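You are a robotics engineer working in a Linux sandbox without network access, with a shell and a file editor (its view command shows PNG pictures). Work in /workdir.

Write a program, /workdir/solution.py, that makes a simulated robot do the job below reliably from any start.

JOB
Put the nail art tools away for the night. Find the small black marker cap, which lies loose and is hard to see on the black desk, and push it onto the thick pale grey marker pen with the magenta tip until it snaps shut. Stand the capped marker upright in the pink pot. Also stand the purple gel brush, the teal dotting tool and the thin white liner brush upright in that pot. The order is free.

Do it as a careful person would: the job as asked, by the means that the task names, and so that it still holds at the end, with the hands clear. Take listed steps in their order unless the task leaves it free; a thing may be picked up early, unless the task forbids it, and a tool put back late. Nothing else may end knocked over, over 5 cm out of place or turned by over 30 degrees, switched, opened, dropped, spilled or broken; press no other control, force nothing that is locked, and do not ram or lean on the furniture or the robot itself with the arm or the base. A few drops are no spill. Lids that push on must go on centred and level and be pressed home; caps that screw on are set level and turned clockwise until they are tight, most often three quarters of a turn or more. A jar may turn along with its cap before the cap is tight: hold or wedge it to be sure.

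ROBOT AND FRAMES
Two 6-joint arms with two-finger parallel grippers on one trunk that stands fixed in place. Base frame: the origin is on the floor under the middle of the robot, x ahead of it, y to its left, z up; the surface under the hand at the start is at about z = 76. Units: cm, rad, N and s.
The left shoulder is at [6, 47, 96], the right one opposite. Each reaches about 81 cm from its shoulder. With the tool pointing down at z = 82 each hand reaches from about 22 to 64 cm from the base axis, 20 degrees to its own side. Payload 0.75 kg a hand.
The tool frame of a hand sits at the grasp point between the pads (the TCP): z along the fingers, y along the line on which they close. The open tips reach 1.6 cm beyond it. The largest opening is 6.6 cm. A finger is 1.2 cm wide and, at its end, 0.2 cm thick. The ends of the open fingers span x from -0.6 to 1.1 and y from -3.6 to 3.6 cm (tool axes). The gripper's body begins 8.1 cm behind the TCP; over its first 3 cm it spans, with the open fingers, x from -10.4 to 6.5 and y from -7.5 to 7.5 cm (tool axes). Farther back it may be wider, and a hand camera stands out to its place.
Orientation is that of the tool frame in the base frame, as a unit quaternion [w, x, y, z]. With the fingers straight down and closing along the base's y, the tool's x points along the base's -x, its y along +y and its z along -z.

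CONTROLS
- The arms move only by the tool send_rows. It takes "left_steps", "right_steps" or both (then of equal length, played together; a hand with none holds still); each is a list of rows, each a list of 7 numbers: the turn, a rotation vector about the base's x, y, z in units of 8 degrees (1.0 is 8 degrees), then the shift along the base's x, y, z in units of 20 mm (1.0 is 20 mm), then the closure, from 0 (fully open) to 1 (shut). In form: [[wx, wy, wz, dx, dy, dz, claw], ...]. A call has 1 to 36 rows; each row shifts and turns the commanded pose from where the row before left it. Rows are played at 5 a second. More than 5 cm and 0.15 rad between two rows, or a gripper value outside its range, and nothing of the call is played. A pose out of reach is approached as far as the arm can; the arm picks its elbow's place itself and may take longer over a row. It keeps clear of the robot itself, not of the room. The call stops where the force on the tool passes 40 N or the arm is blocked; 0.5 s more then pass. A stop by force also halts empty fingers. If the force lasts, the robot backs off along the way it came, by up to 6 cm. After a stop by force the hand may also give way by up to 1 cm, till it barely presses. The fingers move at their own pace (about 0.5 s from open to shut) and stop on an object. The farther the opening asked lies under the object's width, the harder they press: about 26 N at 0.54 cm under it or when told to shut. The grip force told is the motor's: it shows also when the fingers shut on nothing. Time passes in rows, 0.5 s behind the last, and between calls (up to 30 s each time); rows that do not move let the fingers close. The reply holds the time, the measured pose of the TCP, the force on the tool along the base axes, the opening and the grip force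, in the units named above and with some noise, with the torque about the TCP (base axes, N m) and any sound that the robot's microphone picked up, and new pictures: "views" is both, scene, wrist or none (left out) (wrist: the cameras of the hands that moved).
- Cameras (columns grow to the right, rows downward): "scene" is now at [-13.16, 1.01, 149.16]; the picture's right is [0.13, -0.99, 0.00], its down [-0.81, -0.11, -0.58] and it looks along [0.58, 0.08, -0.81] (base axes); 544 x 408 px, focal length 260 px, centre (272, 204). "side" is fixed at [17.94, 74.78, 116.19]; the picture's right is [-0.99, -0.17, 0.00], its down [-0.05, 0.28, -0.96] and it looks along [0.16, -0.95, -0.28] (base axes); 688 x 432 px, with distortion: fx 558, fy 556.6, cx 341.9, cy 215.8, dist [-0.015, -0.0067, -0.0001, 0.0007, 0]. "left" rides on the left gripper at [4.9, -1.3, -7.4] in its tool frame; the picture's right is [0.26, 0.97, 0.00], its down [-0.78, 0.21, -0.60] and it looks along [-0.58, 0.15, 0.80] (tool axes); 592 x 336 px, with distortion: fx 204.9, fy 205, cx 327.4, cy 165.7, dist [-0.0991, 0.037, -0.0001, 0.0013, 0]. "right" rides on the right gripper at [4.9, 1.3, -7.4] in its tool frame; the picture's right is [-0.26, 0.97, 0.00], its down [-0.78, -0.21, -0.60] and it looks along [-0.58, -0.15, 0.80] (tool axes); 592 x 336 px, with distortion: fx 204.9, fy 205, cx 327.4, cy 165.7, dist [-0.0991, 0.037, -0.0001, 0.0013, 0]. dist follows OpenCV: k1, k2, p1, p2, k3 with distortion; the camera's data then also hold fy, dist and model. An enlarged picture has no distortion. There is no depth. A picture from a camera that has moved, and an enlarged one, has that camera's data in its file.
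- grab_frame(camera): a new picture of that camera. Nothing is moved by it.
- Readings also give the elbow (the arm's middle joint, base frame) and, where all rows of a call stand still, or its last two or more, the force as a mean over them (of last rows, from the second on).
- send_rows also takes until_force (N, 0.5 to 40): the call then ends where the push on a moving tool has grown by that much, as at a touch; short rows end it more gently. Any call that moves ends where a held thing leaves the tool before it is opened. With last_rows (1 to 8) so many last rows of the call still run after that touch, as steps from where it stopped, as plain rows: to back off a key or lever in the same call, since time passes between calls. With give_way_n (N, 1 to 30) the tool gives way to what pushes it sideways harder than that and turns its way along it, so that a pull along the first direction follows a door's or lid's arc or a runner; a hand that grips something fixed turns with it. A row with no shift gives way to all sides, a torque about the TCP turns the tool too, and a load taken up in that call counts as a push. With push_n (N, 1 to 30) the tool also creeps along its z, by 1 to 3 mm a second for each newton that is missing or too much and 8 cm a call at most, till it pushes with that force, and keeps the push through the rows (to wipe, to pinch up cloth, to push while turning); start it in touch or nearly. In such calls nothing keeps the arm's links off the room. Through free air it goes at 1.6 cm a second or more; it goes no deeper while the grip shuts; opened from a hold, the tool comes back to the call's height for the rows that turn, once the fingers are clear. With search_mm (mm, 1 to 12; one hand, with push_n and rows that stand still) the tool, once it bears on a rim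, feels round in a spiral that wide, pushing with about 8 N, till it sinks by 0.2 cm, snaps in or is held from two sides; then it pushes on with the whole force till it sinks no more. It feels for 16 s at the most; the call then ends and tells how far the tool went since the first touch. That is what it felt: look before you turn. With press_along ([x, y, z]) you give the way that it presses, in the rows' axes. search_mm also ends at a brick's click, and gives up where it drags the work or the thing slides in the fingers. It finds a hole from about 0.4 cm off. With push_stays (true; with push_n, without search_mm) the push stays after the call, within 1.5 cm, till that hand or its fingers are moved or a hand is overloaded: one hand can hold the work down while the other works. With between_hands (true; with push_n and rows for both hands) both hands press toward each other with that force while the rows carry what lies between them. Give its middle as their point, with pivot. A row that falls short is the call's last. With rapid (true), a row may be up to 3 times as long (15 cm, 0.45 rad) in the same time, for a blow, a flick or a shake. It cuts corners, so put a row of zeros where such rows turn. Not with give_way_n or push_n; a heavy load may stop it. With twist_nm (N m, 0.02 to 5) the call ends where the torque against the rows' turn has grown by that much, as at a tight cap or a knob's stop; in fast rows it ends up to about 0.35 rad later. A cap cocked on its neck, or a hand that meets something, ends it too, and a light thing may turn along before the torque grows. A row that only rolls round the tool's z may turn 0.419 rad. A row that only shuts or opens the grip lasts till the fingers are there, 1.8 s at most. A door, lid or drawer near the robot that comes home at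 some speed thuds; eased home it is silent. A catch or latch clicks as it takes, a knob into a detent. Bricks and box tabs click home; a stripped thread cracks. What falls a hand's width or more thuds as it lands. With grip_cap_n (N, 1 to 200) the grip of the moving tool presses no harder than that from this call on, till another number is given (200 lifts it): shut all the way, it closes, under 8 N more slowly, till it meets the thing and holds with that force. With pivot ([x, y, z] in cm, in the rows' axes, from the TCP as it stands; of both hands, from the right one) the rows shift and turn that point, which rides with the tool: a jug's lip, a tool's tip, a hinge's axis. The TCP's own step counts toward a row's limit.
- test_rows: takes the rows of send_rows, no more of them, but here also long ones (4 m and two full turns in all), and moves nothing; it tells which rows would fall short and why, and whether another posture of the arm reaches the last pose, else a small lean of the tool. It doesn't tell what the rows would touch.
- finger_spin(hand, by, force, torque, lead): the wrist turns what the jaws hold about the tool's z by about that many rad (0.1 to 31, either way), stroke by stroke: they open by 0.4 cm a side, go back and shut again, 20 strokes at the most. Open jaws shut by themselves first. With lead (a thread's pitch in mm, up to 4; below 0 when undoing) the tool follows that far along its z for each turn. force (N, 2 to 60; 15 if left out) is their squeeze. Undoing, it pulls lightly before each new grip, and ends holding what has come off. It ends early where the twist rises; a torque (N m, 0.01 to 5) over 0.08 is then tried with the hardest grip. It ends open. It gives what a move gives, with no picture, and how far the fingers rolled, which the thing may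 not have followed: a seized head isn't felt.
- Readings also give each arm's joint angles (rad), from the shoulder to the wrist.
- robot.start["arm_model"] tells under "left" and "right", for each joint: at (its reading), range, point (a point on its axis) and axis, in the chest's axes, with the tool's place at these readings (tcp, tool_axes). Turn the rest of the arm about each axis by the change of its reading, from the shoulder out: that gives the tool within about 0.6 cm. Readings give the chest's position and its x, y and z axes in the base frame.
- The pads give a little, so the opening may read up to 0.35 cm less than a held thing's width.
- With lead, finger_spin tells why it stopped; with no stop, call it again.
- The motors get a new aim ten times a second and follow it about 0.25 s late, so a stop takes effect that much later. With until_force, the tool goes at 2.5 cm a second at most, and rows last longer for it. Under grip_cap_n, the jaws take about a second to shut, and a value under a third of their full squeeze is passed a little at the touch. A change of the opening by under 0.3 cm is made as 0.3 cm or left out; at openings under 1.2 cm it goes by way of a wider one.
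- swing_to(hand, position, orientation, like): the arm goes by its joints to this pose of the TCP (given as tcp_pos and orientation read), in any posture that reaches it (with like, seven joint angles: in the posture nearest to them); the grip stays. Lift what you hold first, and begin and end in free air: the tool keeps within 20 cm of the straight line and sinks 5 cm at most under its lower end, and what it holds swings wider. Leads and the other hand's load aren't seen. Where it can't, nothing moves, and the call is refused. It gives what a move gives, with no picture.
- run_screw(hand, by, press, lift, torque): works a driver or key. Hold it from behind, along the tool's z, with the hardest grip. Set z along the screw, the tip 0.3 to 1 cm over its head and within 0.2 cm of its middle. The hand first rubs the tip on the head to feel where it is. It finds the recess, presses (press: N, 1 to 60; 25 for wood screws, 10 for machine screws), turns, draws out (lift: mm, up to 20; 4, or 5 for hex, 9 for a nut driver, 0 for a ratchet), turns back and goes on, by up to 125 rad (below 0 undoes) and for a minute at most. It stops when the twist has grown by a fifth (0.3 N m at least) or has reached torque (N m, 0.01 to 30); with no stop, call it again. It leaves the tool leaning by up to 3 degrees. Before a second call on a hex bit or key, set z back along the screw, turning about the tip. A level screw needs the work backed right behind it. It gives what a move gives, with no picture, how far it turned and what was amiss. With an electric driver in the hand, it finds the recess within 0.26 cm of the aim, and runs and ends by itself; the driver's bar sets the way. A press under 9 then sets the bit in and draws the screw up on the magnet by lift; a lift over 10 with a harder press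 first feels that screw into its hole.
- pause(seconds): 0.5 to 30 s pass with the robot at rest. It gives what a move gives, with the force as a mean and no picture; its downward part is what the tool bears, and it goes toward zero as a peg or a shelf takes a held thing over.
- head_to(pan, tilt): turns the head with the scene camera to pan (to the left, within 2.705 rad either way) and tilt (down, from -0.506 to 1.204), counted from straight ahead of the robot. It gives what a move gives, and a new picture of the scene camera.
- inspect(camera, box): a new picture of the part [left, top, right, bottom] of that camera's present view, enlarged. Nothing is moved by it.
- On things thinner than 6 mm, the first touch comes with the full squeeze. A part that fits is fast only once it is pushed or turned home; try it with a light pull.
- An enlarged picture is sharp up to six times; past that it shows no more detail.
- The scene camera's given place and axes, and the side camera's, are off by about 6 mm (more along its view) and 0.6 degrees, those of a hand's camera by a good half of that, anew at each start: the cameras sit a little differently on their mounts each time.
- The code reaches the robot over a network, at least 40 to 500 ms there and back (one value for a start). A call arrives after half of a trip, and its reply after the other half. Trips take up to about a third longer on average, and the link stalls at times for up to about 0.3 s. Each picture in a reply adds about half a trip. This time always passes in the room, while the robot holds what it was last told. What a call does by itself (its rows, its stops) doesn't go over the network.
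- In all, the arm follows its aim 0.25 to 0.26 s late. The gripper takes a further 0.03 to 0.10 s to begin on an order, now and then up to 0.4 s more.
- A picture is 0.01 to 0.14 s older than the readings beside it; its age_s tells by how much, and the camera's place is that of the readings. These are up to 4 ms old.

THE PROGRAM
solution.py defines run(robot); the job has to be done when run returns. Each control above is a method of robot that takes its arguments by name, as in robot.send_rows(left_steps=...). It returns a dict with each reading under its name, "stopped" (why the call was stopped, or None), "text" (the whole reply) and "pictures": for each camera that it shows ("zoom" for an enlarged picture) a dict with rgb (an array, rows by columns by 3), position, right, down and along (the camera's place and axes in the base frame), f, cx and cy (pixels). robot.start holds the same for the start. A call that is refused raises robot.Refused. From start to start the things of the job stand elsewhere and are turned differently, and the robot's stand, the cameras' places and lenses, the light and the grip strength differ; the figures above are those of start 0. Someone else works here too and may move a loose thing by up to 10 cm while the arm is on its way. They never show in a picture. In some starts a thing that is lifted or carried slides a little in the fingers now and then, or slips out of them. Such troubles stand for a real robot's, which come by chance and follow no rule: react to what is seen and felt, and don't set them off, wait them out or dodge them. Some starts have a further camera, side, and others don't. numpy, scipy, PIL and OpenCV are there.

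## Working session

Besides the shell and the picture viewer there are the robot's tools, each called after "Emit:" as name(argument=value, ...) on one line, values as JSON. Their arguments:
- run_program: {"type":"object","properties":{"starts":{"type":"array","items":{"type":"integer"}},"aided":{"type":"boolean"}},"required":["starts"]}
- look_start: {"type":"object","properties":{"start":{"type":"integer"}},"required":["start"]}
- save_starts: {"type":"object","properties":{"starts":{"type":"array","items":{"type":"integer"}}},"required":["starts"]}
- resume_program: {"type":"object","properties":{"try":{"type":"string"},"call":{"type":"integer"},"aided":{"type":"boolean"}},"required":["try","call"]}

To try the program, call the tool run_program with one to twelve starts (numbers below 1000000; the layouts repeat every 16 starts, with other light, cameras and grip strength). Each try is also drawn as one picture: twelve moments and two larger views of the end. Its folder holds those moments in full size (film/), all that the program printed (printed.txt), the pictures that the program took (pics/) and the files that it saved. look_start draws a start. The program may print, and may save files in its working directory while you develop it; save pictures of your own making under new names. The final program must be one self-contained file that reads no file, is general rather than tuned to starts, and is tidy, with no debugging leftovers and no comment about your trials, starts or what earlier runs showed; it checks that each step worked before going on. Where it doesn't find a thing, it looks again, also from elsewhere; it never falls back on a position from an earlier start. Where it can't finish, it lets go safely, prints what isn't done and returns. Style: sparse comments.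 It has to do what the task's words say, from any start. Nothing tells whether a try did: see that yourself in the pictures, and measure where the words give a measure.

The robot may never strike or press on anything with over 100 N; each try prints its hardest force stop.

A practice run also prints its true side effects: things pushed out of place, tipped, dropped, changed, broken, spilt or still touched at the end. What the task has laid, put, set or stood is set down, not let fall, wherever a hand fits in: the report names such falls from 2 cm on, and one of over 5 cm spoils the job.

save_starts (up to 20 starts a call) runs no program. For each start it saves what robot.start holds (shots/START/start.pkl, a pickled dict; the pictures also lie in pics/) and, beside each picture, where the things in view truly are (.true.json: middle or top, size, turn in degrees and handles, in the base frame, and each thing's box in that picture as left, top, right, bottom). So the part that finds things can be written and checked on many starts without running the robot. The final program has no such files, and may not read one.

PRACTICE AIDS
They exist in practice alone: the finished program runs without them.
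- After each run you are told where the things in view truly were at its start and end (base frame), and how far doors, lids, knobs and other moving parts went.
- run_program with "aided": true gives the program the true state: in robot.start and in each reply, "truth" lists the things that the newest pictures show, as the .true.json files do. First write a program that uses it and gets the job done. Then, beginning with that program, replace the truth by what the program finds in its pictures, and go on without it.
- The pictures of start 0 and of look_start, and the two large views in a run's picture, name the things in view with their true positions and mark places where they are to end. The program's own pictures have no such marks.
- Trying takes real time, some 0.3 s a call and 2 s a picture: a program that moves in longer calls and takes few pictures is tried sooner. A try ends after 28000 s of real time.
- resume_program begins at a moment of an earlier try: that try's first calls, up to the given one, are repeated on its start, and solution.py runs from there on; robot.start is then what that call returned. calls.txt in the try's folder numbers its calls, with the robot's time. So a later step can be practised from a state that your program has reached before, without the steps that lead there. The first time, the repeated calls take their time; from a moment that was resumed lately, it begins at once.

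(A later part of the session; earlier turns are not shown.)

Emit:
run_program(starts=[2036,2037,2038,2039,2040,2041,2042,2043,2044,2045,2046,2047])

```text
start 2036: the program ran to its end; ended at 497 s after 292 calls; force stops 0; side effects: none; picture: runs/050_start2036/film.png
truly, at the start (base frame, cm): marker pen middle [39.1, 0.0, 76.6], turned -90.0 degrees; brush pot middle [53.6, -2.2, 79.8], turned -3.0 degrees; gel brush middle [30.9, 8.0, 76.4], turned -90.0 degrees; dotting tool middle [30.7, -14.0, 76.4], turned -90.0 degrees; liner brush middle [45.7, 12.0, 76.4], turned -90.0 degrees; marker cap middle [45.0, -13.0, 77.1], turned -90.0 degrees
truly, at the end (base frame, cm): marker pen middle [55.7, -2.2, 82.3], turned 99.0 degrees; brush pot middle [53.6, -2.2, 79.8], turned -3.0 degrees; gel brush middle [54.3, -4.6, 83.3], turned -11.0 degrees; dotting tool middle [54.5, 0.2, 83.4], turned 26.0 degrees; liner brush middle [51.1, -1.9, 83.5], turned -57.0 degrees; gel polish bottle middle [54.5, -52.7, 78.0], turned -46.0 degrees; gel polish box lid middle [61.4, -30.8, 77.9], turned to -0.0 degrees (shut 0.0, open 150.0); gel polish box middle [61.6, -30.7, 76.9], turned -72.0 degrees; swatch stick middle [57.0, -52.9, 76.2], turned -64.0 degrees; marker cap middle [56.8, -2.5, 87.6], turned 80.0 degrees; brush cap middle [56.6, -58.6, 76.8], turned 16.0 degrees
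truly, parts that move: gel polish box lid turns from 0 (shut) to 150 (open) degrees: -0 at the start, -0 to -0 on the way, -0 at the end; nail tip case lid turns from 0 (shut) to 115 (open) degrees: -0 at the start, -0 to -0 on the way, -0 at the end
Setback: the dotting tool is not under the hand.
The marker is capped and all four tools stand in the pot.

start 2037: the program ran to its end; ended at 678 s after 342 calls; force stops 0; side effects: none; picture: runs/050_start2037/film.png
truly, at the start (base frame, cm): marker pen middle [39.1, 5.0, 76.6], turned -90.0 degrees; brush pot middle [51.6, 3.0, 79.8], turned 72.0 degrees; gel brush middle [30.9, 13.0, 76.4], turned -90.0 degrees; dotting tool middle [30.7, -9.0, 76.4], turned -90.0 degrees; liner brush middle [45.7, 17.0, 76.4], turned -90.0 degrees; marker cap middle [45.0, -8.0, 77.1], turned -90.0 degrees
truly, at the end (base frame, cm): marker pen middle [53.7, 3.0, 82.3], turned 123.0 degrees; brush pot middle [51.6, 3.0, 79.8], turned 72.0 degrees; gel brush middle [52.7, 5.1, 83.3], turned 1.0 degrees; dotting tool middle [52.9, 0.9, 83.5], turned 41.0 degrees; liner brush middle [49.5, 4.4, 83.4], turned -50.0 degrees; gel polish bottle middle [54.5, -47.7, 78.0], turned -46.0 degrees; gel polish box lid middle [61.4, -25.8, 77.9], turned to -0.0 degrees (shut 0.0, open 150.0); swatch stick middle [57.0, -47.9, 76.2], turned -64.0 degrees; gel polish box middle [61.6, -25.7, 76.9], turned -72.0 degrees; marker cap middle [54.8, 3.1, 87.6], turned 62.0 degrees; brush cap middle [56.6, -53.6, 76.8], turned 16.0 degrees
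truly, parts that move: gel polish box lid turns from 0 (shut) to 150 (open) degrees: -0 at the start, -0 to -0 on the way, -0 at the end; nail tip case lid turns from 0 (shut) to 115 (open) degrees: -0 at the start, -0 to -0 on the way, -0 at the end; ten second key slides from 0 (shut) to 2 (open) mm: -0 at the start, -0 to -0 on the way, -0 at the end
Setback: the dotting tool is not under the hand.
Setback: the dotting tool has to be moved first.
The marker is capped and all four tools stand in the pot.

start 2038: the program ran to its end; ended at 471 s after 266 calls; force stops 0; side effects: none; picture: runs/050_start2038/film.png
truly, at the start (base frame, cm): marker pen middle [39.1, -5.0, 76.6], turned -90.0 degrees; brush pot middle [53.9, -1.0, 79.8], turned -20.0 degrees; gel brush middle [30.9, 3.0, 76.4], turned -90.0 degrees; dotting tool middle [30.7, -19.0, 76.4], turned -90.0 degrees; liner brush middle [45.7, 7.0, 76.4], turned -90.0 degrees; marker cap middle [45.0, -18.0, 77.1], turned -90.0 degrees
truly, at the end (base frame, cm): marker pen middle [55.9, -1.7, 82.3], turned 69.0 degrees; brush pot middle [53.9, -1.0, 79.8], turned -20.0 degrees; gel brush middle [55.2, 1.0, 83.3], turned 2.0 degrees; dotting tool middle [54.4, -3.4, 83.5], turned -1.0 degrees; liner brush middle [51.4, -1.0, 83.6], turned -70.0 degrees; gel polish box lid middle [61.4, -35.8, 77.9], turned to -0.0 degrees (shut 0.0, open 150.0); gel polish box middle [61.6, -35.7, 76.9], turned -72.0 degrees; gel polish bottle middle [54.5, -57.7, 78.0], turned -46.0 degrees; marker cap middle [56.9, -2.2, 87.5], turned -59.0 degrees; swatch stick middle [57.0, -57.9, 76.2], turned -64.0 degrees; mixing cup middle [67.9, -33.9, 76.8], turned -90.0 degrees
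truly, parts that move: gel polish box lid turns from 0 (shut) to 150 (open) degrees: -0 at the start, -0 to -0 on the way, -0 at the end; nail tip case lid turns from 0 (shut) to 115 (open) degrees: -0 at the start, -0 to -0 on the way, -0 at the end
The marker is capped and all four tools stand in the pot.

start 2039: the program ran to its end; ended at 467 s after 278 calls; force stops 0; side effects: none; picture: runs/050_start2039/film.png
truly, at the start (base frame, cm): marker pen middle [39.1, 5.0, 76.6], turned -90.0 degrees; brush pot middle [47.6, -1.1, 79.8], turned 18.0 degrees; gel brush middle [30.9, 13.0, 76.4], turned -90.0 degrees; dotting tool middle [30.7, -9.0, 76.4], turned -90.0 degrees; liner brush middle [45.7, 17.0, 76.4], turned -90.0 degrees; marker cap middle [45.0, -8.0, 77.1], turned -90.0 degrees
truly, at the end (base frame, cm): marker pen middle [49.6, -1.4, 82.3], turned 100.0 degrees; brush pot middle [47.6, -1.1, 79.8], turned 18.0 degrees; gel brush middle [49.1, 0.9, 83.3], turned -3.0 degrees; dotting tool middle [47.9, -3.6, 83.5], turned -10.0 degrees; liner brush middle [45.1, -1.0, 83.6], turned -70.0 degrees; gel polish bottle middle [54.5, -47.7, 78.0], turned -46.0 degrees; gel polish box lid middle [61.4, -25.8, 77.9], turned to -0.0 degrees (shut 0.0, open 150.0); swatch stick middle [57.0, -47.9, 76.2], turned -64.0 degrees; marker cap middle [50.7, -1.6, 87.5], turned 3.0 degrees; gel polish box middle [61.6, -25.7, 76.9], turned -72.0 degrees; brush cap middle [56.6, -53.6, 76.8], turned 16.0 degrees
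truly, parts that move: gel polish box lid turns from 0 (shut) to 150 (open) degrees: -0 at the start, -0 to -0 on the way, -0 at the end; nail tip case lid turns from 0 (shut) to 115 (open) degrees: -0 at the start, -0 to -0 on the way, -0 at the end; ten second key slides from 0 (shut) to 2 (open) mm: -0 at the start, -0 to -0 on the way, -0 at the end
The marker is capped and all four tools stand in the pot.

start 2040: the program ran to its end; ended at 483 s after 291 calls; force stops 0; side effects: none; picture: runs/050_start2040/film.png
truly, at the start (base frame, cm): marker pen middle [39.1, 10.0, 76.6], turned -90.0 degrees; brush pot middle [53.7, -3.5, 79.8], turned -113.0 degrees; gel brush middle [30.9, 18.0, 76.4], turned -90.0 degrees; dotting tool middle [30.7, -4.0, 76.4], turned -90.0 degrees; liner brush middle [45.7, 22.0, 76.4], turned -90.0 degrees; marker cap middle [45.0, -3.0, 77.1], turned -90.0 degrees; gel polish box lid middle [61.4, -20.8, 77.9], turned to -0.0 degrees (shut 0.0, open 150.0); gel polish box middle [61.6, -20.7, 76.9], turned -72.0 degrees; mixing cup middle [67.9, -18.8, 76.8], turned -90.0 degrees; jar lid middle [72.0, 0.0, 78.1], turned -90.0 degrees
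truly, at the end (base frame, cm): marker pen middle [55.7, -4.0, 82.3], turned 86.0 degrees; brush pot middle [53.7, -3.5, 79.8], turned -113.0 degrees; gel brush middle [55.1, -1.5, 83.3], turned -8.0 degrees; dotting tool middle [52.6, -5.7, 83.4], turned 10.0 degrees; liner brush middle [51.1, -3.3, 83.5], turned -68.0 degrees; gel polish bottle middle [54.5, -42.7, 78.0], turned -46.0 degrees; swatch stick middle [57.0, -42.9, 76.2], turned -64.0 degrees; brush cap middle [56.6, -48.6, 76.8], turned 16.0 degrees; gel polish box lid middle [61.4, -20.8, 77.9], turned to -0.0 degrees (shut 0.0, open 150.0); marker cap middle [56.6, -4.4, 87.6], turned 69.0 degrees; gel polish box middle [61.6, -20.7, 76.9], turned -72.0 degrees
truly, parts that move: gel polish box lid turns from 0 (shut) to 150 (open) degrees: -0 at the start, -0 to -0 on the way, -0 at the end; nail tip case lid turns from 0 (shut) to 115 (open) degrees: -0 at the start, -0 to -0 on the way, -0 at the end; ten second key slides from 0 (shut) to 2 (open) mm: -0 at the start, -0 to -0 on the way, -0 at the end; thirty second key slides from 0 (shut) to 2 (open) mm: -0 at the start, -0 to -0 on the way, -0 at the end; sixty second key slides from 0 (shut) to 2 (open) mm: -0 at the start, -0 to -0 on the way, -0 at the end
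The marker is capped and all four tools stand in the pot.

start 2041: the program ran to its end; ended at 541 s after 270 calls; force stops 0; side effects: none; picture: runs/050_start2041/film.png
truly, at the start (base frame, cm): marker pen middle [39.1, 5.0, 76.6], turned -90.0 degrees; brush pot middle [54.2, -5.2, 79.8], turned 176.0 degrees; gel brush middle [30.9, 13.0, 76.4], turned -90.0 degrees; dotting tool middle [30.7, -9.0, 76.4], turned -90.0 degrees; liner brush middle [45.7, 17.0, 76.4], turned -90.0 degrees; marker cap middle [45.0, -8.0, 77.1], turned -90.0 degrees
truly, at the end (base frame, cm): marker pen middle [56.1, -5.8, 82.3], turned 88.0 degrees; brush pot middle [54.2, -5.2, 79.8], turned 176.0 degrees; gel brush middle [55.5, -3.1, 83.3], turned 2.0 degrees; dotting tool middle [54.0, -7.6, 83.5], turned -1.0 degrees; liner brush middle [51.6, -5.0, 83.5], turned -68.0 degrees; gel polish bottle middle [54.5, -47.7, 78.0], turned -46.0 degrees; gel polish box lid middle [61.4, -25.8, 77.9], turned to -0.0 degrees (shut 0.0, open 150.0); swatch stick middle [57.0, -47.9, 76.2], turned -64.0 degrees; gel polish box middle [61.6, -25.7, 76.9], turned -72.0 degrees; marker cap middle [57.1, -6.2, 87.5], turned 69.0 degrees; brush cap middle [56.6, -53.6, 76.8], turned 16.0 degrees
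truly, parts that move: gel polish box lid turns from 0 (shut) to 150 (open) degrees: -0 at the start, -0 to -0 on the way, -0 at the end; nail tip case lid turns from 0 (shut) to 115 (open) degrees: -0 at the start, -0 to -0 on the way, -0 at the end; ten second key slides from 0 (shut) to 2 (open) mm: -0 at the start, -0 to -0 on the way, -0 at the end; thirty second key slides from 0 (shut) to 2 (open) mm: -0 at the start, -0 to -0 on the way, -0 at the end; sixty second key slides from 0 (shut) to 2 (open) mm: -0 at the start, -0 to -0 on the way, -0 at the end
The marker is capped and all four tools stand in the pot.

start 2042: the program ran to its end; ended at 446 s after 270 calls; force stops 0; side effects: none; picture: runs/050_start2042/film.png
truly, at the start (base frame, cm): marker pen middle [39.1, -5.0, 76.6], turned -90.0 degrees; brush pot middle [53.8, -3.5, 79.8], turned 52.0 degrees; gel brush middle [30.9, 3.0, 76.4], turned -90.0 degrees; dotting tool middle [30.7, -19.0, 76.4], turned -90.0 degrees; liner brush middle [45.7, 7.0, 76.4], turned -90.0 degrees; marker cap middle [45.0, -18.0, 77.1], turned -90.0 degrees
truly, at the end (base frame, cm): marker pen middle [55.7, -4.2, 82.3], turned 84.0 degrees; brush pot middle [53.8, -3.5, 79.8], turned 52.0 degrees; gel brush middle [55.3, -1.6, 83.2], turned -8.0 degrees; dotting tool middle [54.2, -5.9, 83.5], turned 6.0 degrees; liner brush middle [51.4, -2.6, 83.5], turned -69.0 degrees; gel polish box lid middle [61.4, -35.8, 77.9], turned to -0.0 degrees (shut 0.0, open 150.0); gel polish box middle [61.6, -35.7, 76.9], turned -72.0 degrees; marker cap middle [56.8, -4.7, 87.5], turned 88.0 degrees; gel polish bottle middle [54.5, -57.7, 78.0], turned -46.0 degrees; swatch stick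 middle [57.0, -57.9, 76.2], turned -64.0 degrees; mixing cup middle [67.9, -33.9, 76.8], turned -90.0 degrees
truly, parts that move: gel polish box lid turns from 0 (shut) to 150 (open) degrees: -0 at the start, -0 to -0 on the way, -0 at the end; nail tip case lid turns from 0 (shut) to 115 (open) degrees: -0 at the start, -0 to -0 on the way, -0 at the end
The marker is capped and all four tools stand in the pot.

start 2043: the program ran to its end; ended at 490 s after 305 calls; force stops 0; side effects: none; picture: runs/050_start2043/film.png
truly, at the start (base frame, cm): marker pen middle [39.1, -5.0, 76.6], turned -90.0 degrees; brush pot middle [42.4, -11.9, 79.8], turned 163.0 degrees; gel brush middle [30.9, 3.0, 76.4], turned -90.0 degrees; dotting tool middle [30.7, -19.0, 76.4], turned -90.0 degrees; liner brush middle [45.7, 7.0, 76.4], turned -90.0 degrees; marker cap middle [45.0, -18.0, 77.1], turned -90.0 degrees
truly, at the end (base frame, cm): marker pen middle [43.7, -13.4, 82.3], turned 52.0 degrees; brush pot middle [42.4, -11.9, 79.8], turned 163.0 degrees; gel brush middle [44.1, -10.2, 83.3], turned -23.0 degrees; dotting tool middle [40.4, -10.5, 83.5], turned 46.0 degrees; liner brush middle [40.2, -13.1, 83.5], turned 118.0 degrees; marker cap middle [44.7, -14.1, 87.5], turned -53.0 degrees; gel polish box lid middle [61.4, -35.8, 77.9], turned to -0.0 degrees (shut 0.0, open 150.0); gel polish box middle [61.6, -35.7, 76.9], turned -72.0 degrees; gel polish bottle middle [54.5, -57.7, 78.0], turned -46.0 degrees; mixing cup middle [67.9, -33.9, 76.8], turned -90.0 degrees; swatch stick middle [57.0, -57.9, 76.2], turned -64.0 degrees
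truly, parts that move: gel polish box lid turns from 0 (shut) to 150 (open) degrees: -0 at the start, -0 to -0 on the way, -0 at the end; nail tip case lid turns from 0 (shut) to 115 (open) degrees: -0 at the start, -0 to -0 on the way, -0 at the end
Setback: the dotting tool is not under the hand.
The liner brush was let go inside the pot, but is hidden there.
The marker is capped and all four tools stand in the pot.

start 2044: the program ran to its end; ended at 505 s after 271 calls; force stops 0; side effects: none; picture: runs/050_start2044/film.png
truly, at the start (base frame, cm): marker pen middle [39.1, -5.0, 76.6], turned -90.0 degrees; brush pot middle [53.3, -2.7, 79.8], turned -164.0 degrees; gel brush middle [30.9, 3.0, 76.4], turned -90.0 degrees; dotting tool middle [30.7, -19.0, 76.4], turned -90.0 degrees; liner brush middle [45.7, 7.0, 76.4], turned -90.0 degrees; marker cap middle [45.0, -18.0, 77.1], turned -90.0 degrees
truly, at the end (base frame, cm): marker pen middle [55.2, -3.4, 82.3], turned 83.0 degrees; brush pot middle [53.3, -2.7, 79.8], turned -164.0 degrees; gel brush middle [54.6, -0.6, 83.3], turned -11.0 degrees; dotting tool middle [52.9, -5.1, 83.5], turned 16.0 degrees; liner brush middle [51.9, -0.6, 83.5], turned -27.0 degrees; gel polish box lid middle [61.4, -35.8, 77.9], turned to -0.0 degrees (shut 0.0, open 150.0); gel polish box middle [61.6, -35.7, 76.9], turned -72.0 degrees; gel polish bottle middle [54.5, -57.7, 78.0], turned -46.0 degrees; marker cap middle [56.4, -3.9, 87.5], turned 86.0 degrees; swatch stick middle [57.0, -57.9, 76.2], turned -64.0 degrees
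truly, parts that move: gel polish box lid turns from 0 (shut) to 150 (open) degrees: -0 at the start, -0 to -0 on the way, -0 at the end; nail tip case lid turns from 0 (shut) to 115 (open) degrees: -0 at the start, -0 to -0 on the way, -0 at the end
Setback: the liner brush is not where it was.
The marker is capped and all four tools stand in the pot.

start 2045: the program ran to its end; ended at 484 s after 272 calls; force stops 0; side effects: none; picture: runs/050_start2045/film.png
truly, at the start (base frame, cm): marker pen middle [39.1, 10.0, 76.6], turned -90.0 degrees; brush pot middle [51.5, 1.5, 79.8], turned -116.0 degrees; gel brush middle [30.9, 18.0, 76.4], turned -90.0 degrees; dotting tool middle [30.7, -4.0, 76.4], turned -90.0 degrees; liner brush middle [45.7, 22.0, 76.4], turned -90.0 degrees; marker cap middle [45.0, -3.0, 77.1], turned -90.0 degrees; gel polish box lid middle [61.4, -20.8, 77.9], turned to -0.0 degrees (shut 0.0, open 150.0); gel polish box middle [61.6, -20.7, 76.9], turned -72.0 degrees; mixing cup middle [67.9, -18.9, 76.8], turned -90.0 degrees; jar lid middle [72.0, 0.0, 78.1], turned -90.0 degrees
truly, at the end (base frame, cm): marker pen middle [53.6, 1.2, 82.3], turned 99.0 degrees; brush pot middle [51.5, 1.5, 79.8], turned -116.0 degrees; gel brush middle [52.6, 3.8, 83.3], turned -9.0 degrees; dotting tool middle [52.0, -1.0, 83.5], turned 19.0 degrees; liner brush middle [49.0, 1.8, 83.5], turned -51.0 degrees; gel polish bottle middle [54.5, -42.7, 78.0], turned -46.0 degrees; swatch stick middle [57.0, -42.9, 76.2], turned -64.0 degrees; brush cap middle [56.6, -48.6, 76.8], turned 16.0 degrees; gel polish box lid middle [61.4, -20.8, 77.9], turned to -0.0 degrees (shut 0.0, open 150.0); gel polish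 box middle [61.6, -20.7, 76.9], turned -72.0 degrees; marker cap middle [54.6, 1.1, 87.6], turned 20.0 degrees
truly, parts that move: gel polish box lid turns from 0 (shut) to 150 (open) degrees: -0 at the start, -0 to -0 on the way, -0 at the end; nail tip case lid turns from 0 (shut) to 115 (open) degrees: -0 at the start, -0 to -0 on the way, -0 at the end; ten second key slides from 0 (shut) to 2 (open) mm: -0 at the start, -0 to -0 on the way, -0 at the end; thirty second key slides from 0 (shut) to 2 (open) mm: -0 at the start, -0 to -0 on the way, -0 at the end
The liner brush was let go inside the pot, but is hidden there.
The marker is capped and all four tools stand in the pot.

start 2046: the program ran to its end; ended at 507 s after 250 calls; force stops 0; side effects: none; picture: runs/050_start2046/film.png
truly, at the start (base frame, cm): marker pen middle [39.1, -5.0, 76.6], turned -90.0 degrees; brush pot middle [50.6, -7.6, 79.8], turned 98.0 degrees; gel brush middle [30.9, 3.0, 76.4], turned -90.0 degrees; dotting tool middle [30.7, -19.0, 76.4], turned -90.0 degrees; liner brush middle [45.7, 7.0, 76.4], turned -90.0 degrees; marker cap middle [45.0, -18.0, 77.1], turned -90.0 degrees
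truly, at the end (base frame, cm): marker pen middle [52.6, -8.0, 82.3], turned 34.0 degrees; brush pot middle [50.6, -7.6, 79.8], turned 98.0 degrees; gel brush middle [51.1, -5.3, 83.3], turned 9.0 degrees; dotting tool middle [50.7, -10.1, 83.5], turned -4.0 degrees; liner brush middle [48.1, -7.1, 83.5], turned -59.0 degrees; marker cap middle [53.8, -8.1, 87.5], turned -82.0 degrees; gel polish box lid middle [61.4, -35.8, 77.9], turned to -0.0 degrees (shut 0.0, open 150.0); gel polish box middle [61.6, -35.7, 76.9], turned -72.0 degrees; gel polish bottle middle [54.5, -57.7, 78.0], turned -46.0 degrees; swatch stick middle [57.0, -57.9, 76.2], turned -64.0 degrees; mixing cup middle [67.9, -33.8, 76.8], turned -90.0 degrees
truly, parts that move: gel polish box lid turns from 0 (shut) to 150 (open) degrees: -0 at the start, -0 to -0 on the way, -0 at the end; nail tip case lid turns from 0 (shut) to 115 (open) degrees: -0 at the start, -0 to -0 on the way, -0 at the end
The marker is capped and all four tools stand in the pot.

start 2047: the program ran to its end; ended at 452 s after 276 calls; force stops 0; side effects: none; picture: runs/050_start2047/film.png
truly, at the start (base frame, cm): marker pen middle [39.1, 5.0, 76.6], turned -90.0 degrees; brush pot middle [50.8, 1.5, 79.8], turned 176.0 degrees; gel brush middle [30.9, 13.0, 76.4], turned -90.0 degrees; dotting tool middle [30.7, -9.0, 76.4], turned -90.0 degrees; liner brush middle [45.7, 17.0, 76.4], turned -90.0 degrees; marker cap middle [45.0, -8.0, 77.1], turned -90.0 degrees
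truly, at the end (base frame, cm): marker pen middle [52.8, 1.6, 82.3], turned 110.0 degrees; brush pot middle [50.8, 1.5, 79.8], turned 176.0 degrees; gel brush middle [51.5, -0.9, 83.4], turned -11.0 degrees; dotting tool middle [51.1, 3.9, 83.5], turned 31.0 degrees; liner brush middle [48.3, 1.8, 83.5], turned -60.0 degrees; gel polish bottle middle [54.5, -47.7, 78.0], turned -46.0 degrees; gel polish box lid middle [61.4, -25.8, 77.9], turned to -0.0 degrees (shut 0.0, open 150.0); swatch stick middle [57.0, -47.9, 76.2], turned -64.0 degrees; gel polish box middle [61.6, -25.7, 76.9], turned -72.0 degrees; brush cap middle [56.6, -53.6, 76.8], turned 16.0 degrees; marker cap middle [53.9, 1.6, 87.6], turned 13.0 degrees
truly, parts that move: gel polish box lid turns from 0 (shut) to 150 (open) degrees: -0 at the start, -0 to -0 on the way, -0 at the end; nail tip case lid turns from 0 (shut) to 115 (open) degrees: -0 at the start, -0 to -0 on the way, -0 at the end
The marker is capped and all four tools stand in the pot.
```

```bash
cd /workdir && md5sum solution.py /tmp/final_050.py runs/050_start2047/solution.py && ls runs | tail -2 && grep -nE "open\(|pickle|truth|debug|imwrite|import " solution.py | head -12; grep -n "#" solution.py | grep -v -- "-----" | head; awk 'length>130' solution.py | wc -l
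```

```text
92fb4ca261e1b961eb6e4b5082faf3fc  solution.py
92fb4ca261e1b961eb6e4b5082faf3fc  /tmp/final_050.py
92fb4ca261e1b961eb6e4b5082faf3fc  runs/050_start2047/solution.py
050_start2046
050_start2047
5:import contextlib
6:import functools
7:import itertools
9:import cv2
10:import numpy as np
11:from scipy import ndimage
12:from scipy.optimize import least_squares
13:from scipy.spatial.transform import Rotation
0
```

View /workdir/runs/050_start2043/film.png

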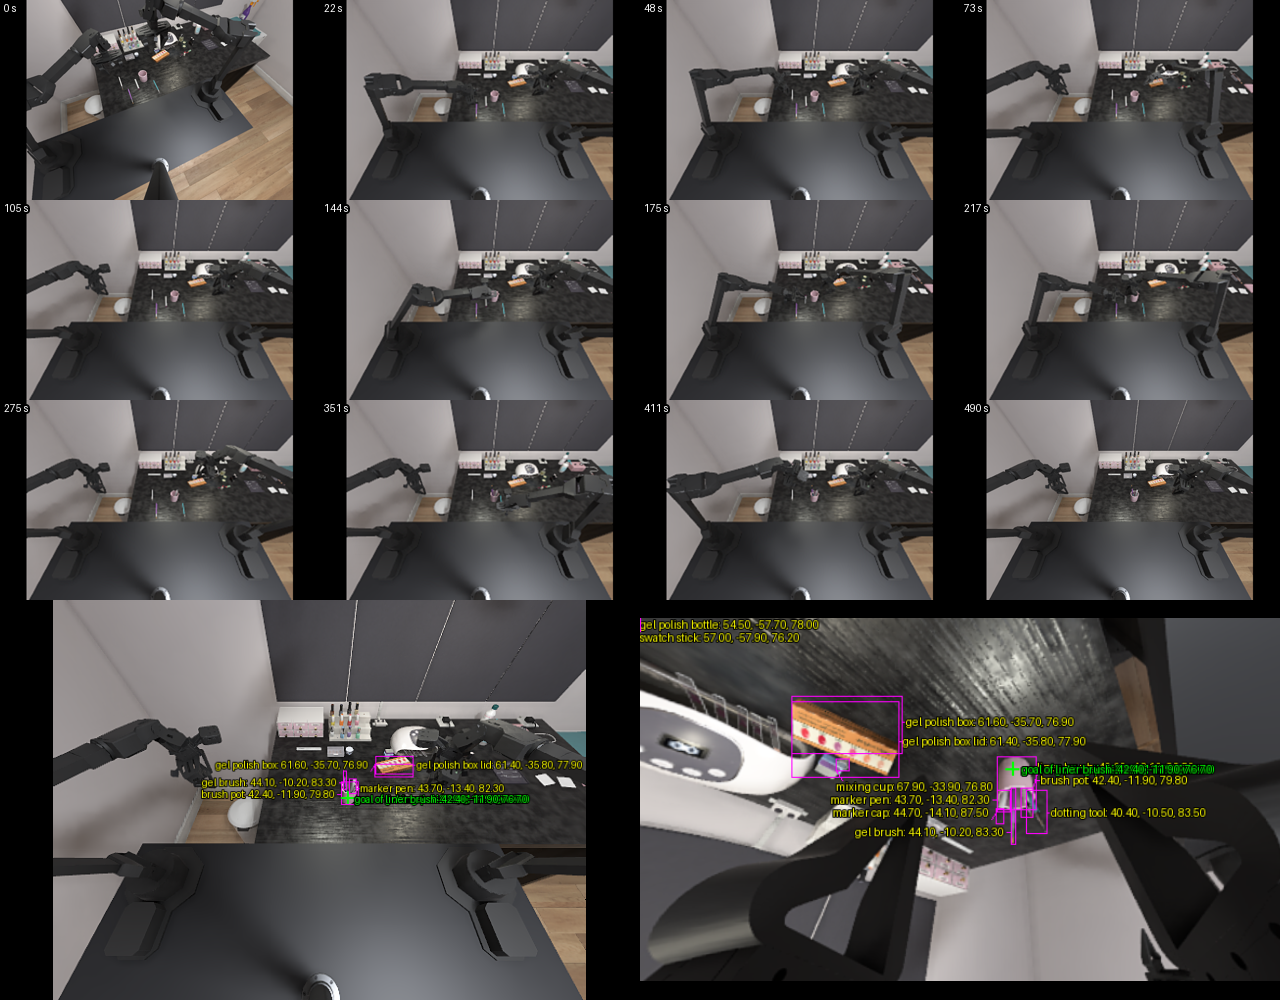

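```bash
cd /workdir && md5sum solution.py /tmp/final_050.py && wc -l solution.py && grep -n "open(\|truth\|pickle\|imwrite" solution.py | head
```

```text
92fb4ca261e1b961eb6e4b5082faf3fc  solution.py
92fb4ca261e1b961eb6e4b5082faf3fc  /tmp/final_050.py
1871 solution.py
```

Emit:
run_program(starts=[2048,2049,2050,2051,2064,2065,2066,2067])

```text
start 2048: the program ran to its end; ended at 426 s after 272 calls; force stops 0; side effects: none; picture: runs/051_start2048/film.png
truly, at the start (base frame, cm): marker pen middle [39.1, 5.0, 76.6], turned -90.0 degrees; brush pot middle [52.6, 2.2, 79.8], turned -162.0 degrees; gel brush middle [30.9, 13.0, 76.4], turned -90.0 degrees; dotting tool middle [30.7, -9.0, 76.4], turned -90.0 degrees; liner brush middle [45.7, 17.0, 76.4], turned -90.0 degrees; marker cap middle [45.0, -8.0, 77.1], turned -90.0 degrees; gel polish box lid middle [61.4, -25.8, 77.9], turned to -0.0 degrees (shut 0.0, open 150.0); gel polish box middle [61.6, -25.7, 76.9], turned -72.0 degrees; mixing cup middle [67.9, -23.8, 76.8], turned -90.0 degrees
truly, at the end (base frame, cm): marker pen middle [54.6, 2.1, 82.3], turned -143.0 degrees; brush pot middle [52.6, 2.2, 79.8], turned -162.0 degrees; gel brush middle [52.9, 4.6, 83.3], turned 10.0 degrees; dotting tool middle [53.1, -0.2, 83.5], turned 9.0 degrees; liner brush middle [51.1, 0.1, 83.5], turned -20.0 degrees; gel polish bottle middle [54.5, -47.7, 78.0], turned -46.0 degrees; gel polish box lid middle [61.4, -25.8, 77.9], turned to -0.0 degrees (shut 0.0, open 150.0); swatch stick middle [57.0, -47.9, 76.2], turned -64.0 degrees; gel polish box middle [61.6, -25.7, 76.9], turned -72.0 degrees; brush cap middle [56.6, -53.6, 76.8], turned 16.0 degrees; marker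 cap middle [55.7, 2.1, 87.5], turned 12.0 degrees
truly, parts that move: gel polish box lid turns from 0 (shut) to 150 (open) degrees: -0 at the start, -0 to -0 on the way, -0 at the end; nail tip case lid turns from 0 (shut) to 115 (open) degrees: -0 at the start, -0 to -0 on the way, -0 at the end
Setback: the marker is not under the hand.
The marker is capped and all four tools stand in the pot.

start 2049: the program ran to its end; ended at 481 s after 269 calls; force stops 0; side effects: none; picture: runs/051_start2049/film.png
truly, at the start (base frame, cm): marker pen middle [39.1, 0.0, 76.6], turned -90.0 degrees; brush pot middle [51.9, 0.6, 79.8], turned -139.0 degrees; gel brush middle [30.9, 8.0, 76.4], turned -90.0 degrees; dotting tool middle [30.7, -14.0, 76.4], turned -90.0 degrees; liner brush middle [45.7, 12.0, 76.4], turned -90.0 degrees; marker cap middle [45.0, -13.0, 77.1], turned -90.0 degrees; gel polish box lid middle [61.4, -30.8, 77.9], turned to -0.0 degrees (shut 0.0, open 150.0); gel polish box middle [61.6, -30.7, 76.9], turned -72.0 degrees
truly, at the end (base frame, cm): marker pen middle [54.0, 0.8, 82.3], turned 96.0 degrees; brush pot middle [51.9, 0.6, 79.8], turned -139.0 degrees; gel brush middle [52.4, 3.0, 83.3], turned 11.0 degrees; dotting tool middle [51.2, -1.8, 83.4], turned 21.0 degrees; liner brush middle [49.4, 0.5, 83.5], turned -60.0 degrees; gel polish box lid middle [61.4, -30.8, 77.9], turned to -0.0 degrees (shut 0.0, open 150.0); gel polish bottle middle [54.5, -52.7, 78.0], turned -46.0 degrees; gel polish box middle [61.6, -30.7, 76.9], turned -72.0 degrees; swatch stick middle [57.0, -52.9, 76.2], turned -64.0 degrees; marker cap middle [55.2, 0.8, 87.5], turned 86.0 degrees; brush cap middle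 [56.6, -58.6, 76.8], turned 16.0 degrees; mixing cup middle [67.9, -28.8, 76.8], turned -90.0 degrees
truly, parts that move: gel polish box lid turns from 0 (shut) to 150 (open) degrees: -0 at the start, -0 to -0 on the way, -0 at the end; nail tip case lid turns from 0 (shut) to 115 (open) degrees: -0 at the start, -0 to -0 on the way, -0 at the end
The liner brush was let go inside the pot, but is hidden there.
The marker is capped and all four tools stand in the pot.

start 2050: the program ran to its end; ended at 549 s after 259 calls; force stops 0; side effects: none; picture: runs/051_start2050/film.png
truly, at the start (base frame, cm): marker pen middle [39.1, 5.0, 76.6], turned -90.0 degrees; brush pot middle [53.2, -6.5, 79.8], turned 163.0 degrees; gel brush middle [30.9, 13.0, 76.4], turned -90.0 degrees; dotting tool middle [30.7, -9.0, 76.4], turned -90.0 degrees; liner brush middle [45.7, 17.0, 76.4], turned -90.0 degrees; marker cap middle [45.0, -8.0, 77.1], turned -90.0 degrees; emery board middle [75.0, 16.0, 76.2], turned -90.0 degrees; false nail tip middle [72.0, 4.8, 76.4], turned -8.0 degrees; nail tip case lid middle [71.9, 2.0, 77.9], turned to -0.0 degrees (shut 0.0, open 115.0)
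truly, at the end (base frame, cm): marker pen middle [55.2, -7.1, 82.3], turned 96.0 degrees; brush pot middle [53.2, -6.5, 79.8], turned 163.0 degrees; gel brush middle [54.6, -4.4, 83.3], turned -12.0 degrees; dotting tool middle [53.7, -8.9, 83.5], turned 10.0 degrees; liner brush middle [50.9, -5.6, 83.5], turned -72.0 degrees; gel polish bottle middle [54.5, -47.7, 78.0], turned -46.0 degrees; marker cap middle [56.2, -7.4, 87.6], turned 77.0 degrees; gel polish box lid middle [61.4, -25.8, 77.9], turned to -0.0 degrees (shut 0.0, open 150.0); swatch stick middle [57.0, -47.9, 76.2], turned -64.0 degrees; gel polish box middle [61.6, -25.7, 76.9], turned -72.0 degrees; brush cap middle [56.6, -53.6, 76.8], turned 16.0 degrees
truly, parts that move: nail tip case lid turns from 0 (shut) to 115 (open) degrees: -0 at the start, -0 to -0 on the way, -0 at the end; gel polish box lid turns from 0 (shut) to 150 (open) degrees: -0 at the start, -0 to -0 on the way, -0 at the end; ten second key slides from 0 (shut) to 2 (open) mm: -0 at the start, -0 to -0 on the way, -0 at the end; thirty second key slides from 0 (shut) to 2 (open) mm: -0 at the start, -0 to -0 on the way, -0 at the end; sixty second key slides from 0 (shut) to 2 (open) mm: -0 at the start, -0 to -0 on the way, -0 at the end
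The marker is capped and all four tools stand in the pot.

start 2051: the program ran to its end; ended at 551 s after 286 calls; force stops 0; side effects: none; picture: runs/051_start2051/film.png
truly, at the start (base frame, cm): marker pen middle [39.1, -5.0, 76.6], turned -90.0 degrees; brush pot middle [54.2, 0.9, 79.8], turned 56.0 degrees; gel brush middle [30.9, 3.0, 76.4], turned -90.0 degrees; dotting tool middle [30.7, -19.0, 76.4], turned -90.0 degrees; liner brush middle [45.7, 7.0, 76.4], turned -90.0 degrees; marker cap middle [45.0, -18.0, 77.1], turned -90.0 degrees
truly, at the end (base frame, cm): marker pen middle [56.2, 0.9, 82.3], turned 83.0 degrees; brush pot middle [54.2, 0.9, 79.8], turned 56.0 degrees; gel brush middle [54.6, 3.3, 83.4], turned 9.0 degrees; dotting tool middle [52.8, -1.2, 83.4], turned -69.0 degrees; liner brush middle [51.7, 1.6, 83.5], turned -61.0 degrees; gel polish box lid middle [61.4, -35.8, 77.9], turned to -0.0 degrees (shut 0.0, open 150.0); gel polish box middle [61.6, -35.7, 76.9], turned -72.0 degrees; gel polish bottle middle [54.5, -57.7, 78.0], turned -46.0 degrees; marker cap middle [57.3, 1.0, 87.5], turned 76.0 degrees; swatch stick middle [57.0, -57.9, 76.2], turned -64.0 degrees; mixing cup middle [67.9, -33.9, 76.8], turned -90.0 degrees
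truly, parts that move: gel polish box lid turns from 0 (shut) to 150 (open) degrees: -0 at the start, -0 to -0 on the way, -0 at the end; nail tip case lid turns from 0 (shut) to 115 (open) degrees: -0 at the start, -0 to -0 on the way, -0 at the end
Setback: the dotting tool is not under the hand.
The liner brush was let go inside the pot, but is hidden there.
The marker is capped and all four tools stand in the pot.

start 2064: the program ran to its end; ended at 452 s after 271 calls; force stops 0; side effects: none; picture: runs/051_start2064/film.png
truly, at the start (base frame, cm): marker pen middle [39.1, 5.0, 76.6], turned -90.0 degrees; brush pot middle [52.6, 2.2, 79.8], turned -162.0 degrees; gel brush middle [30.9, 13.0, 76.4], turned -90.0 degrees; dotting tool middle [30.7, -9.0, 76.4], turned -90.0 degrees; liner brush middle [45.7, 17.0, 76.4], turned -90.0 degrees; marker cap middle [45.0, -8.0, 77.1], turned -90.0 degrees; gel polish box lid middle [61.4, -25.8, 77.9], turned to -0.0 degrees (shut 0.0, open 150.0); gel polish box middle [61.6, -25.7, 76.9], turned -72.0 degrees; mixing cup middle [67.9, -23.8, 76.8], turned -90.0 degrees
truly, at the end (base frame, cm): marker pen middle [54.5, 2.1, 82.3], turned 100.0 degrees; brush pot middle [52.5, 2.2, 79.8], turned -161.0 degrees; gel brush middle [52.9, -0.2, 83.4], turned -7.0 degrees; dotting tool middle [52.2, 4.7, 83.5], turned 9.0 degrees; liner brush middle [50.7, 0.6, 83.5], turned -18.0 degrees; gel polish bottle middle [54.5, -47.7, 78.0], turned -46.0 degrees; gel polish box lid middle [61.4, -25.8, 77.9], turned to -0.0 degrees (shut 0.0, open 150.0); swatch stick middle [57.0, -47.9, 76.2], turned -64.0 degrees; gel polish box middle [61.6, -25.7, 76.9], turned -72.0 degrees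; brush cap middle [56.6, -53.6, 76.8], turned 16.0 degrees; marker cap middle [55.7, 1.9, 87.5], turned 82.0 degrees
truly, parts that move: gel polish box lid turns from 0 (shut) to 150 (open) degrees: -0 at the start, -0 to -0 on the way, -0 at the end; nail tip case lid turns from 0 (shut) to 115 (open) degrees: -0 at the start, -0 to -0 on the way, -0 at the end
Setback: the dotting tool is not under the hand.
The marker is capped and all four tools stand in the pot.

start 2065: the program ran to its end; ended at 439 s after 280 calls; force stops 0; side effects: none; picture: runs/051_start2065/film.png
truly, at the start (base frame, cm): marker pen middle [39.1, 0.0, 76.6], turned -90.0 degrees; brush pot middle [51.9, 0.6, 79.8], turned -139.0 degrees; gel brush middle [30.9, 8.0, 76.4], turned -90.0 degrees; dotting tool middle [30.7, -14.0, 76.4], turned -90.0 degrees; liner brush middle [45.7, 12.0, 76.4], turned -90.0 degrees; marker cap middle [45.0, -13.0, 77.1], turned -90.0 degrees; gel polish box lid middle [61.4, -30.8, 77.9], turned to -0.0 degrees (shut 0.0, open 150.0); gel polish box middle [61.6, -30.7, 76.9], turned -72.0 degrees
truly, at the end (base frame, cm): marker pen middle [53.9, 0.7, 82.3], turned 142.0 degrees; brush pot middle [51.9, 0.6, 79.8], turned -139.0 degrees; gel brush middle [52.4, -1.8, 83.3], turned -8.0 degrees; dotting tool middle [52.5, 3.1, 83.5], turned 30.0 degrees; liner brush middle [49.5, 1.0, 83.5], turned -62.0 degrees; gel polish box lid middle [61.4, -30.8, 77.9], turned to -0.0 degrees (shut 0.0, open 150.0); gel polish bottle middle [54.5, -52.7, 78.0], turned -46.0 degrees; gel polish box middle [61.6, -30.7, 76.9], turned -72.0 degrees; swatch stick middle [57.0, -52.9, 76.2], turned -64.0 degrees;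 marker cap middle [55.2, 0.9, 87.5], turned 88.0 degrees; brush cap middle [56.6, -58.6, 76.8], turned 16.0 degrees; mixing cup middle [67.9, -28.9, 76.8], turned -90.0 degrees
truly, parts that move: gel polish box lid turns from 0 (shut) to 150 (open) degrees: -0 at the start, -0 to -0 on the way, -0 at the end; nail tip case lid turns from 0 (shut) to 115 (open) degrees: -0 at the start, -0 to -0 on the way, -0 at the end
Setback: the marker is not under the hand.
The liner brush was let go inside the pot, but is hidden there.
The marker is capped and all four tools stand in the pot.

start 2066: the program ran to its end; ended at 472 s after 276 calls; force stops 0; side effects: none; picture: runs/051_start2066/film.png
truly, at the start (base frame, cm): marker pen middle [39.1, 5.0, 76.6], turned -90.0 degrees; brush pot middle [53.2, -6.5, 79.8], turned 163.0 degrees; gel brush middle [30.9, 13.0, 76.4], turned -90.0 degrees; dotting tool middle [30.7, -9.0, 76.4], turned -90.0 degrees; liner brush middle [45.7, 17.0, 76.4], turned -90.0 degrees; marker cap middle [45.0, -8.0, 77.1], turned -90.0 degrees; gel polish box lid middle [61.4, -25.8, 77.9], turned to -0.0 degrees (shut 0.0, open 150.0); gel polish box middle [61.6, -25.7, 76.9], turned -72.0 degrees
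truly, at the end (base frame, cm): marker pen middle [55.2, -5.8, 82.3], turned 89.0 degrees; brush pot middle [53.2, -6.5, 79.8], turned 163.0 degrees; gel brush middle [53.5, -8.9, 83.4], turned -18.0 degrees; dotting tool middle [52.9, -4.0, 83.5], turned 28.0 degrees; liner brush middle [50.8, -7.3, 83.5], turned -29.0 degrees; gel polish bottle middle [54.5, -47.7, 78.0], turned -46.0 degrees; gel polish box lid middle [61.4, -25.8, 77.9], turned to -0.0 degrees (shut 0.0, open 150.0); swatch stick middle [57.0, -47.9, 76.2], turned -64.0 degrees; marker cap middle [56.2, -5.4, 87.5], turned 71.0 degrees; gel polish box middle [61.6, -25.7, 76.9], turned -72.0 degrees; brush cap middle [56.6, -53.6, 76.8], turned 16.0 degrees
truly, parts that move: gel polish box lid turns from 0 (shut) to 150 (open) degrees: -0 at the start, -0 to -0 on the way, -0 at the end; nail tip case lid turns from 0 (shut) to 115 (open) degrees: -0 at the start, -0 to -0 on the way, -0 at the end; ten second key slides from 0 (shut) to 2 (open) mm: -0 at the start, -0 to -0 on the way, -0 at the end; thirty second key slides from 0 (shut) to 2 (open) mm: -0 at the start, -0 to -0 on the way, -0 at the end; sixty second key slides from 0 (shut) to 2 (open) mm: -0 at the start, -0 to -0 on the way, -0 at the end
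The marker is capped and all four tools stand in the pot.

start 2067: the program ran to its end; ended at 570 s after 284 calls; force stops 0; side effects: none; picture: runs/051_start2067/film.png
truly, at the start (base frame, cm): marker pen middle [39.1, -5.0, 76.6], turned -90.0 degrees; brush pot middle [54.2, 0.9, 79.8], turned 56.0 degrees; gel brush middle [30.9, 3.0, 76.4], turned -90.0 degrees; dotting tool middle [30.7, -19.0, 76.4], turned -90.0 degrees; liner brush middle [45.7, 7.0, 76.4], turned -90.0 degrees; marker cap middle [45.0, -18.0, 77.1], turned -90.0 degrees
truly, at the end (base frame, cm): marker pen middle [56.2, 0.9, 82.3], turned 85.0 degrees; brush pot middle [54.2, 0.9, 79.8], turned 56.0 degrees; gel brush middle [54.7, 3.3, 83.4], turned 9.0 degrees; dotting tool middle [54.6, -1.6, 83.5], turned 19.0 degrees; liner brush middle [51.8, 0.1, 83.5], turned -22.0 degrees; gel polish box lid middle [61.4, -35.8, 77.9], turned to -0.0 degrees (shut 0.0, open 150.0); gel polish box middle [61.6, -35.7, 76.9], turned -72.0 degrees; gel polish bottle middle [54.5, -57.7, 78.0], turned -46.0 degrees; mixing cup middle [67.9, -33.8, 76.8], turned -90.0 degrees; swatch stick middle [57.0, -57.9, 76.2], turned -64.0 degrees; marker cap middle [57.3, 0.9, 87.5], turned 78.0 degrees
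truly, parts that move: gel polish box lid turns from 0 (shut) to 150 (open) degrees: -0 at the start, -0 to -0 on the way, -0 at the end; nail tip case lid turns from 0 (shut) to 115 (open) degrees: -0 at the start, -0 to -0 on the way, -0 at the end
The marker is capped and all four tools stand in the pot.
```

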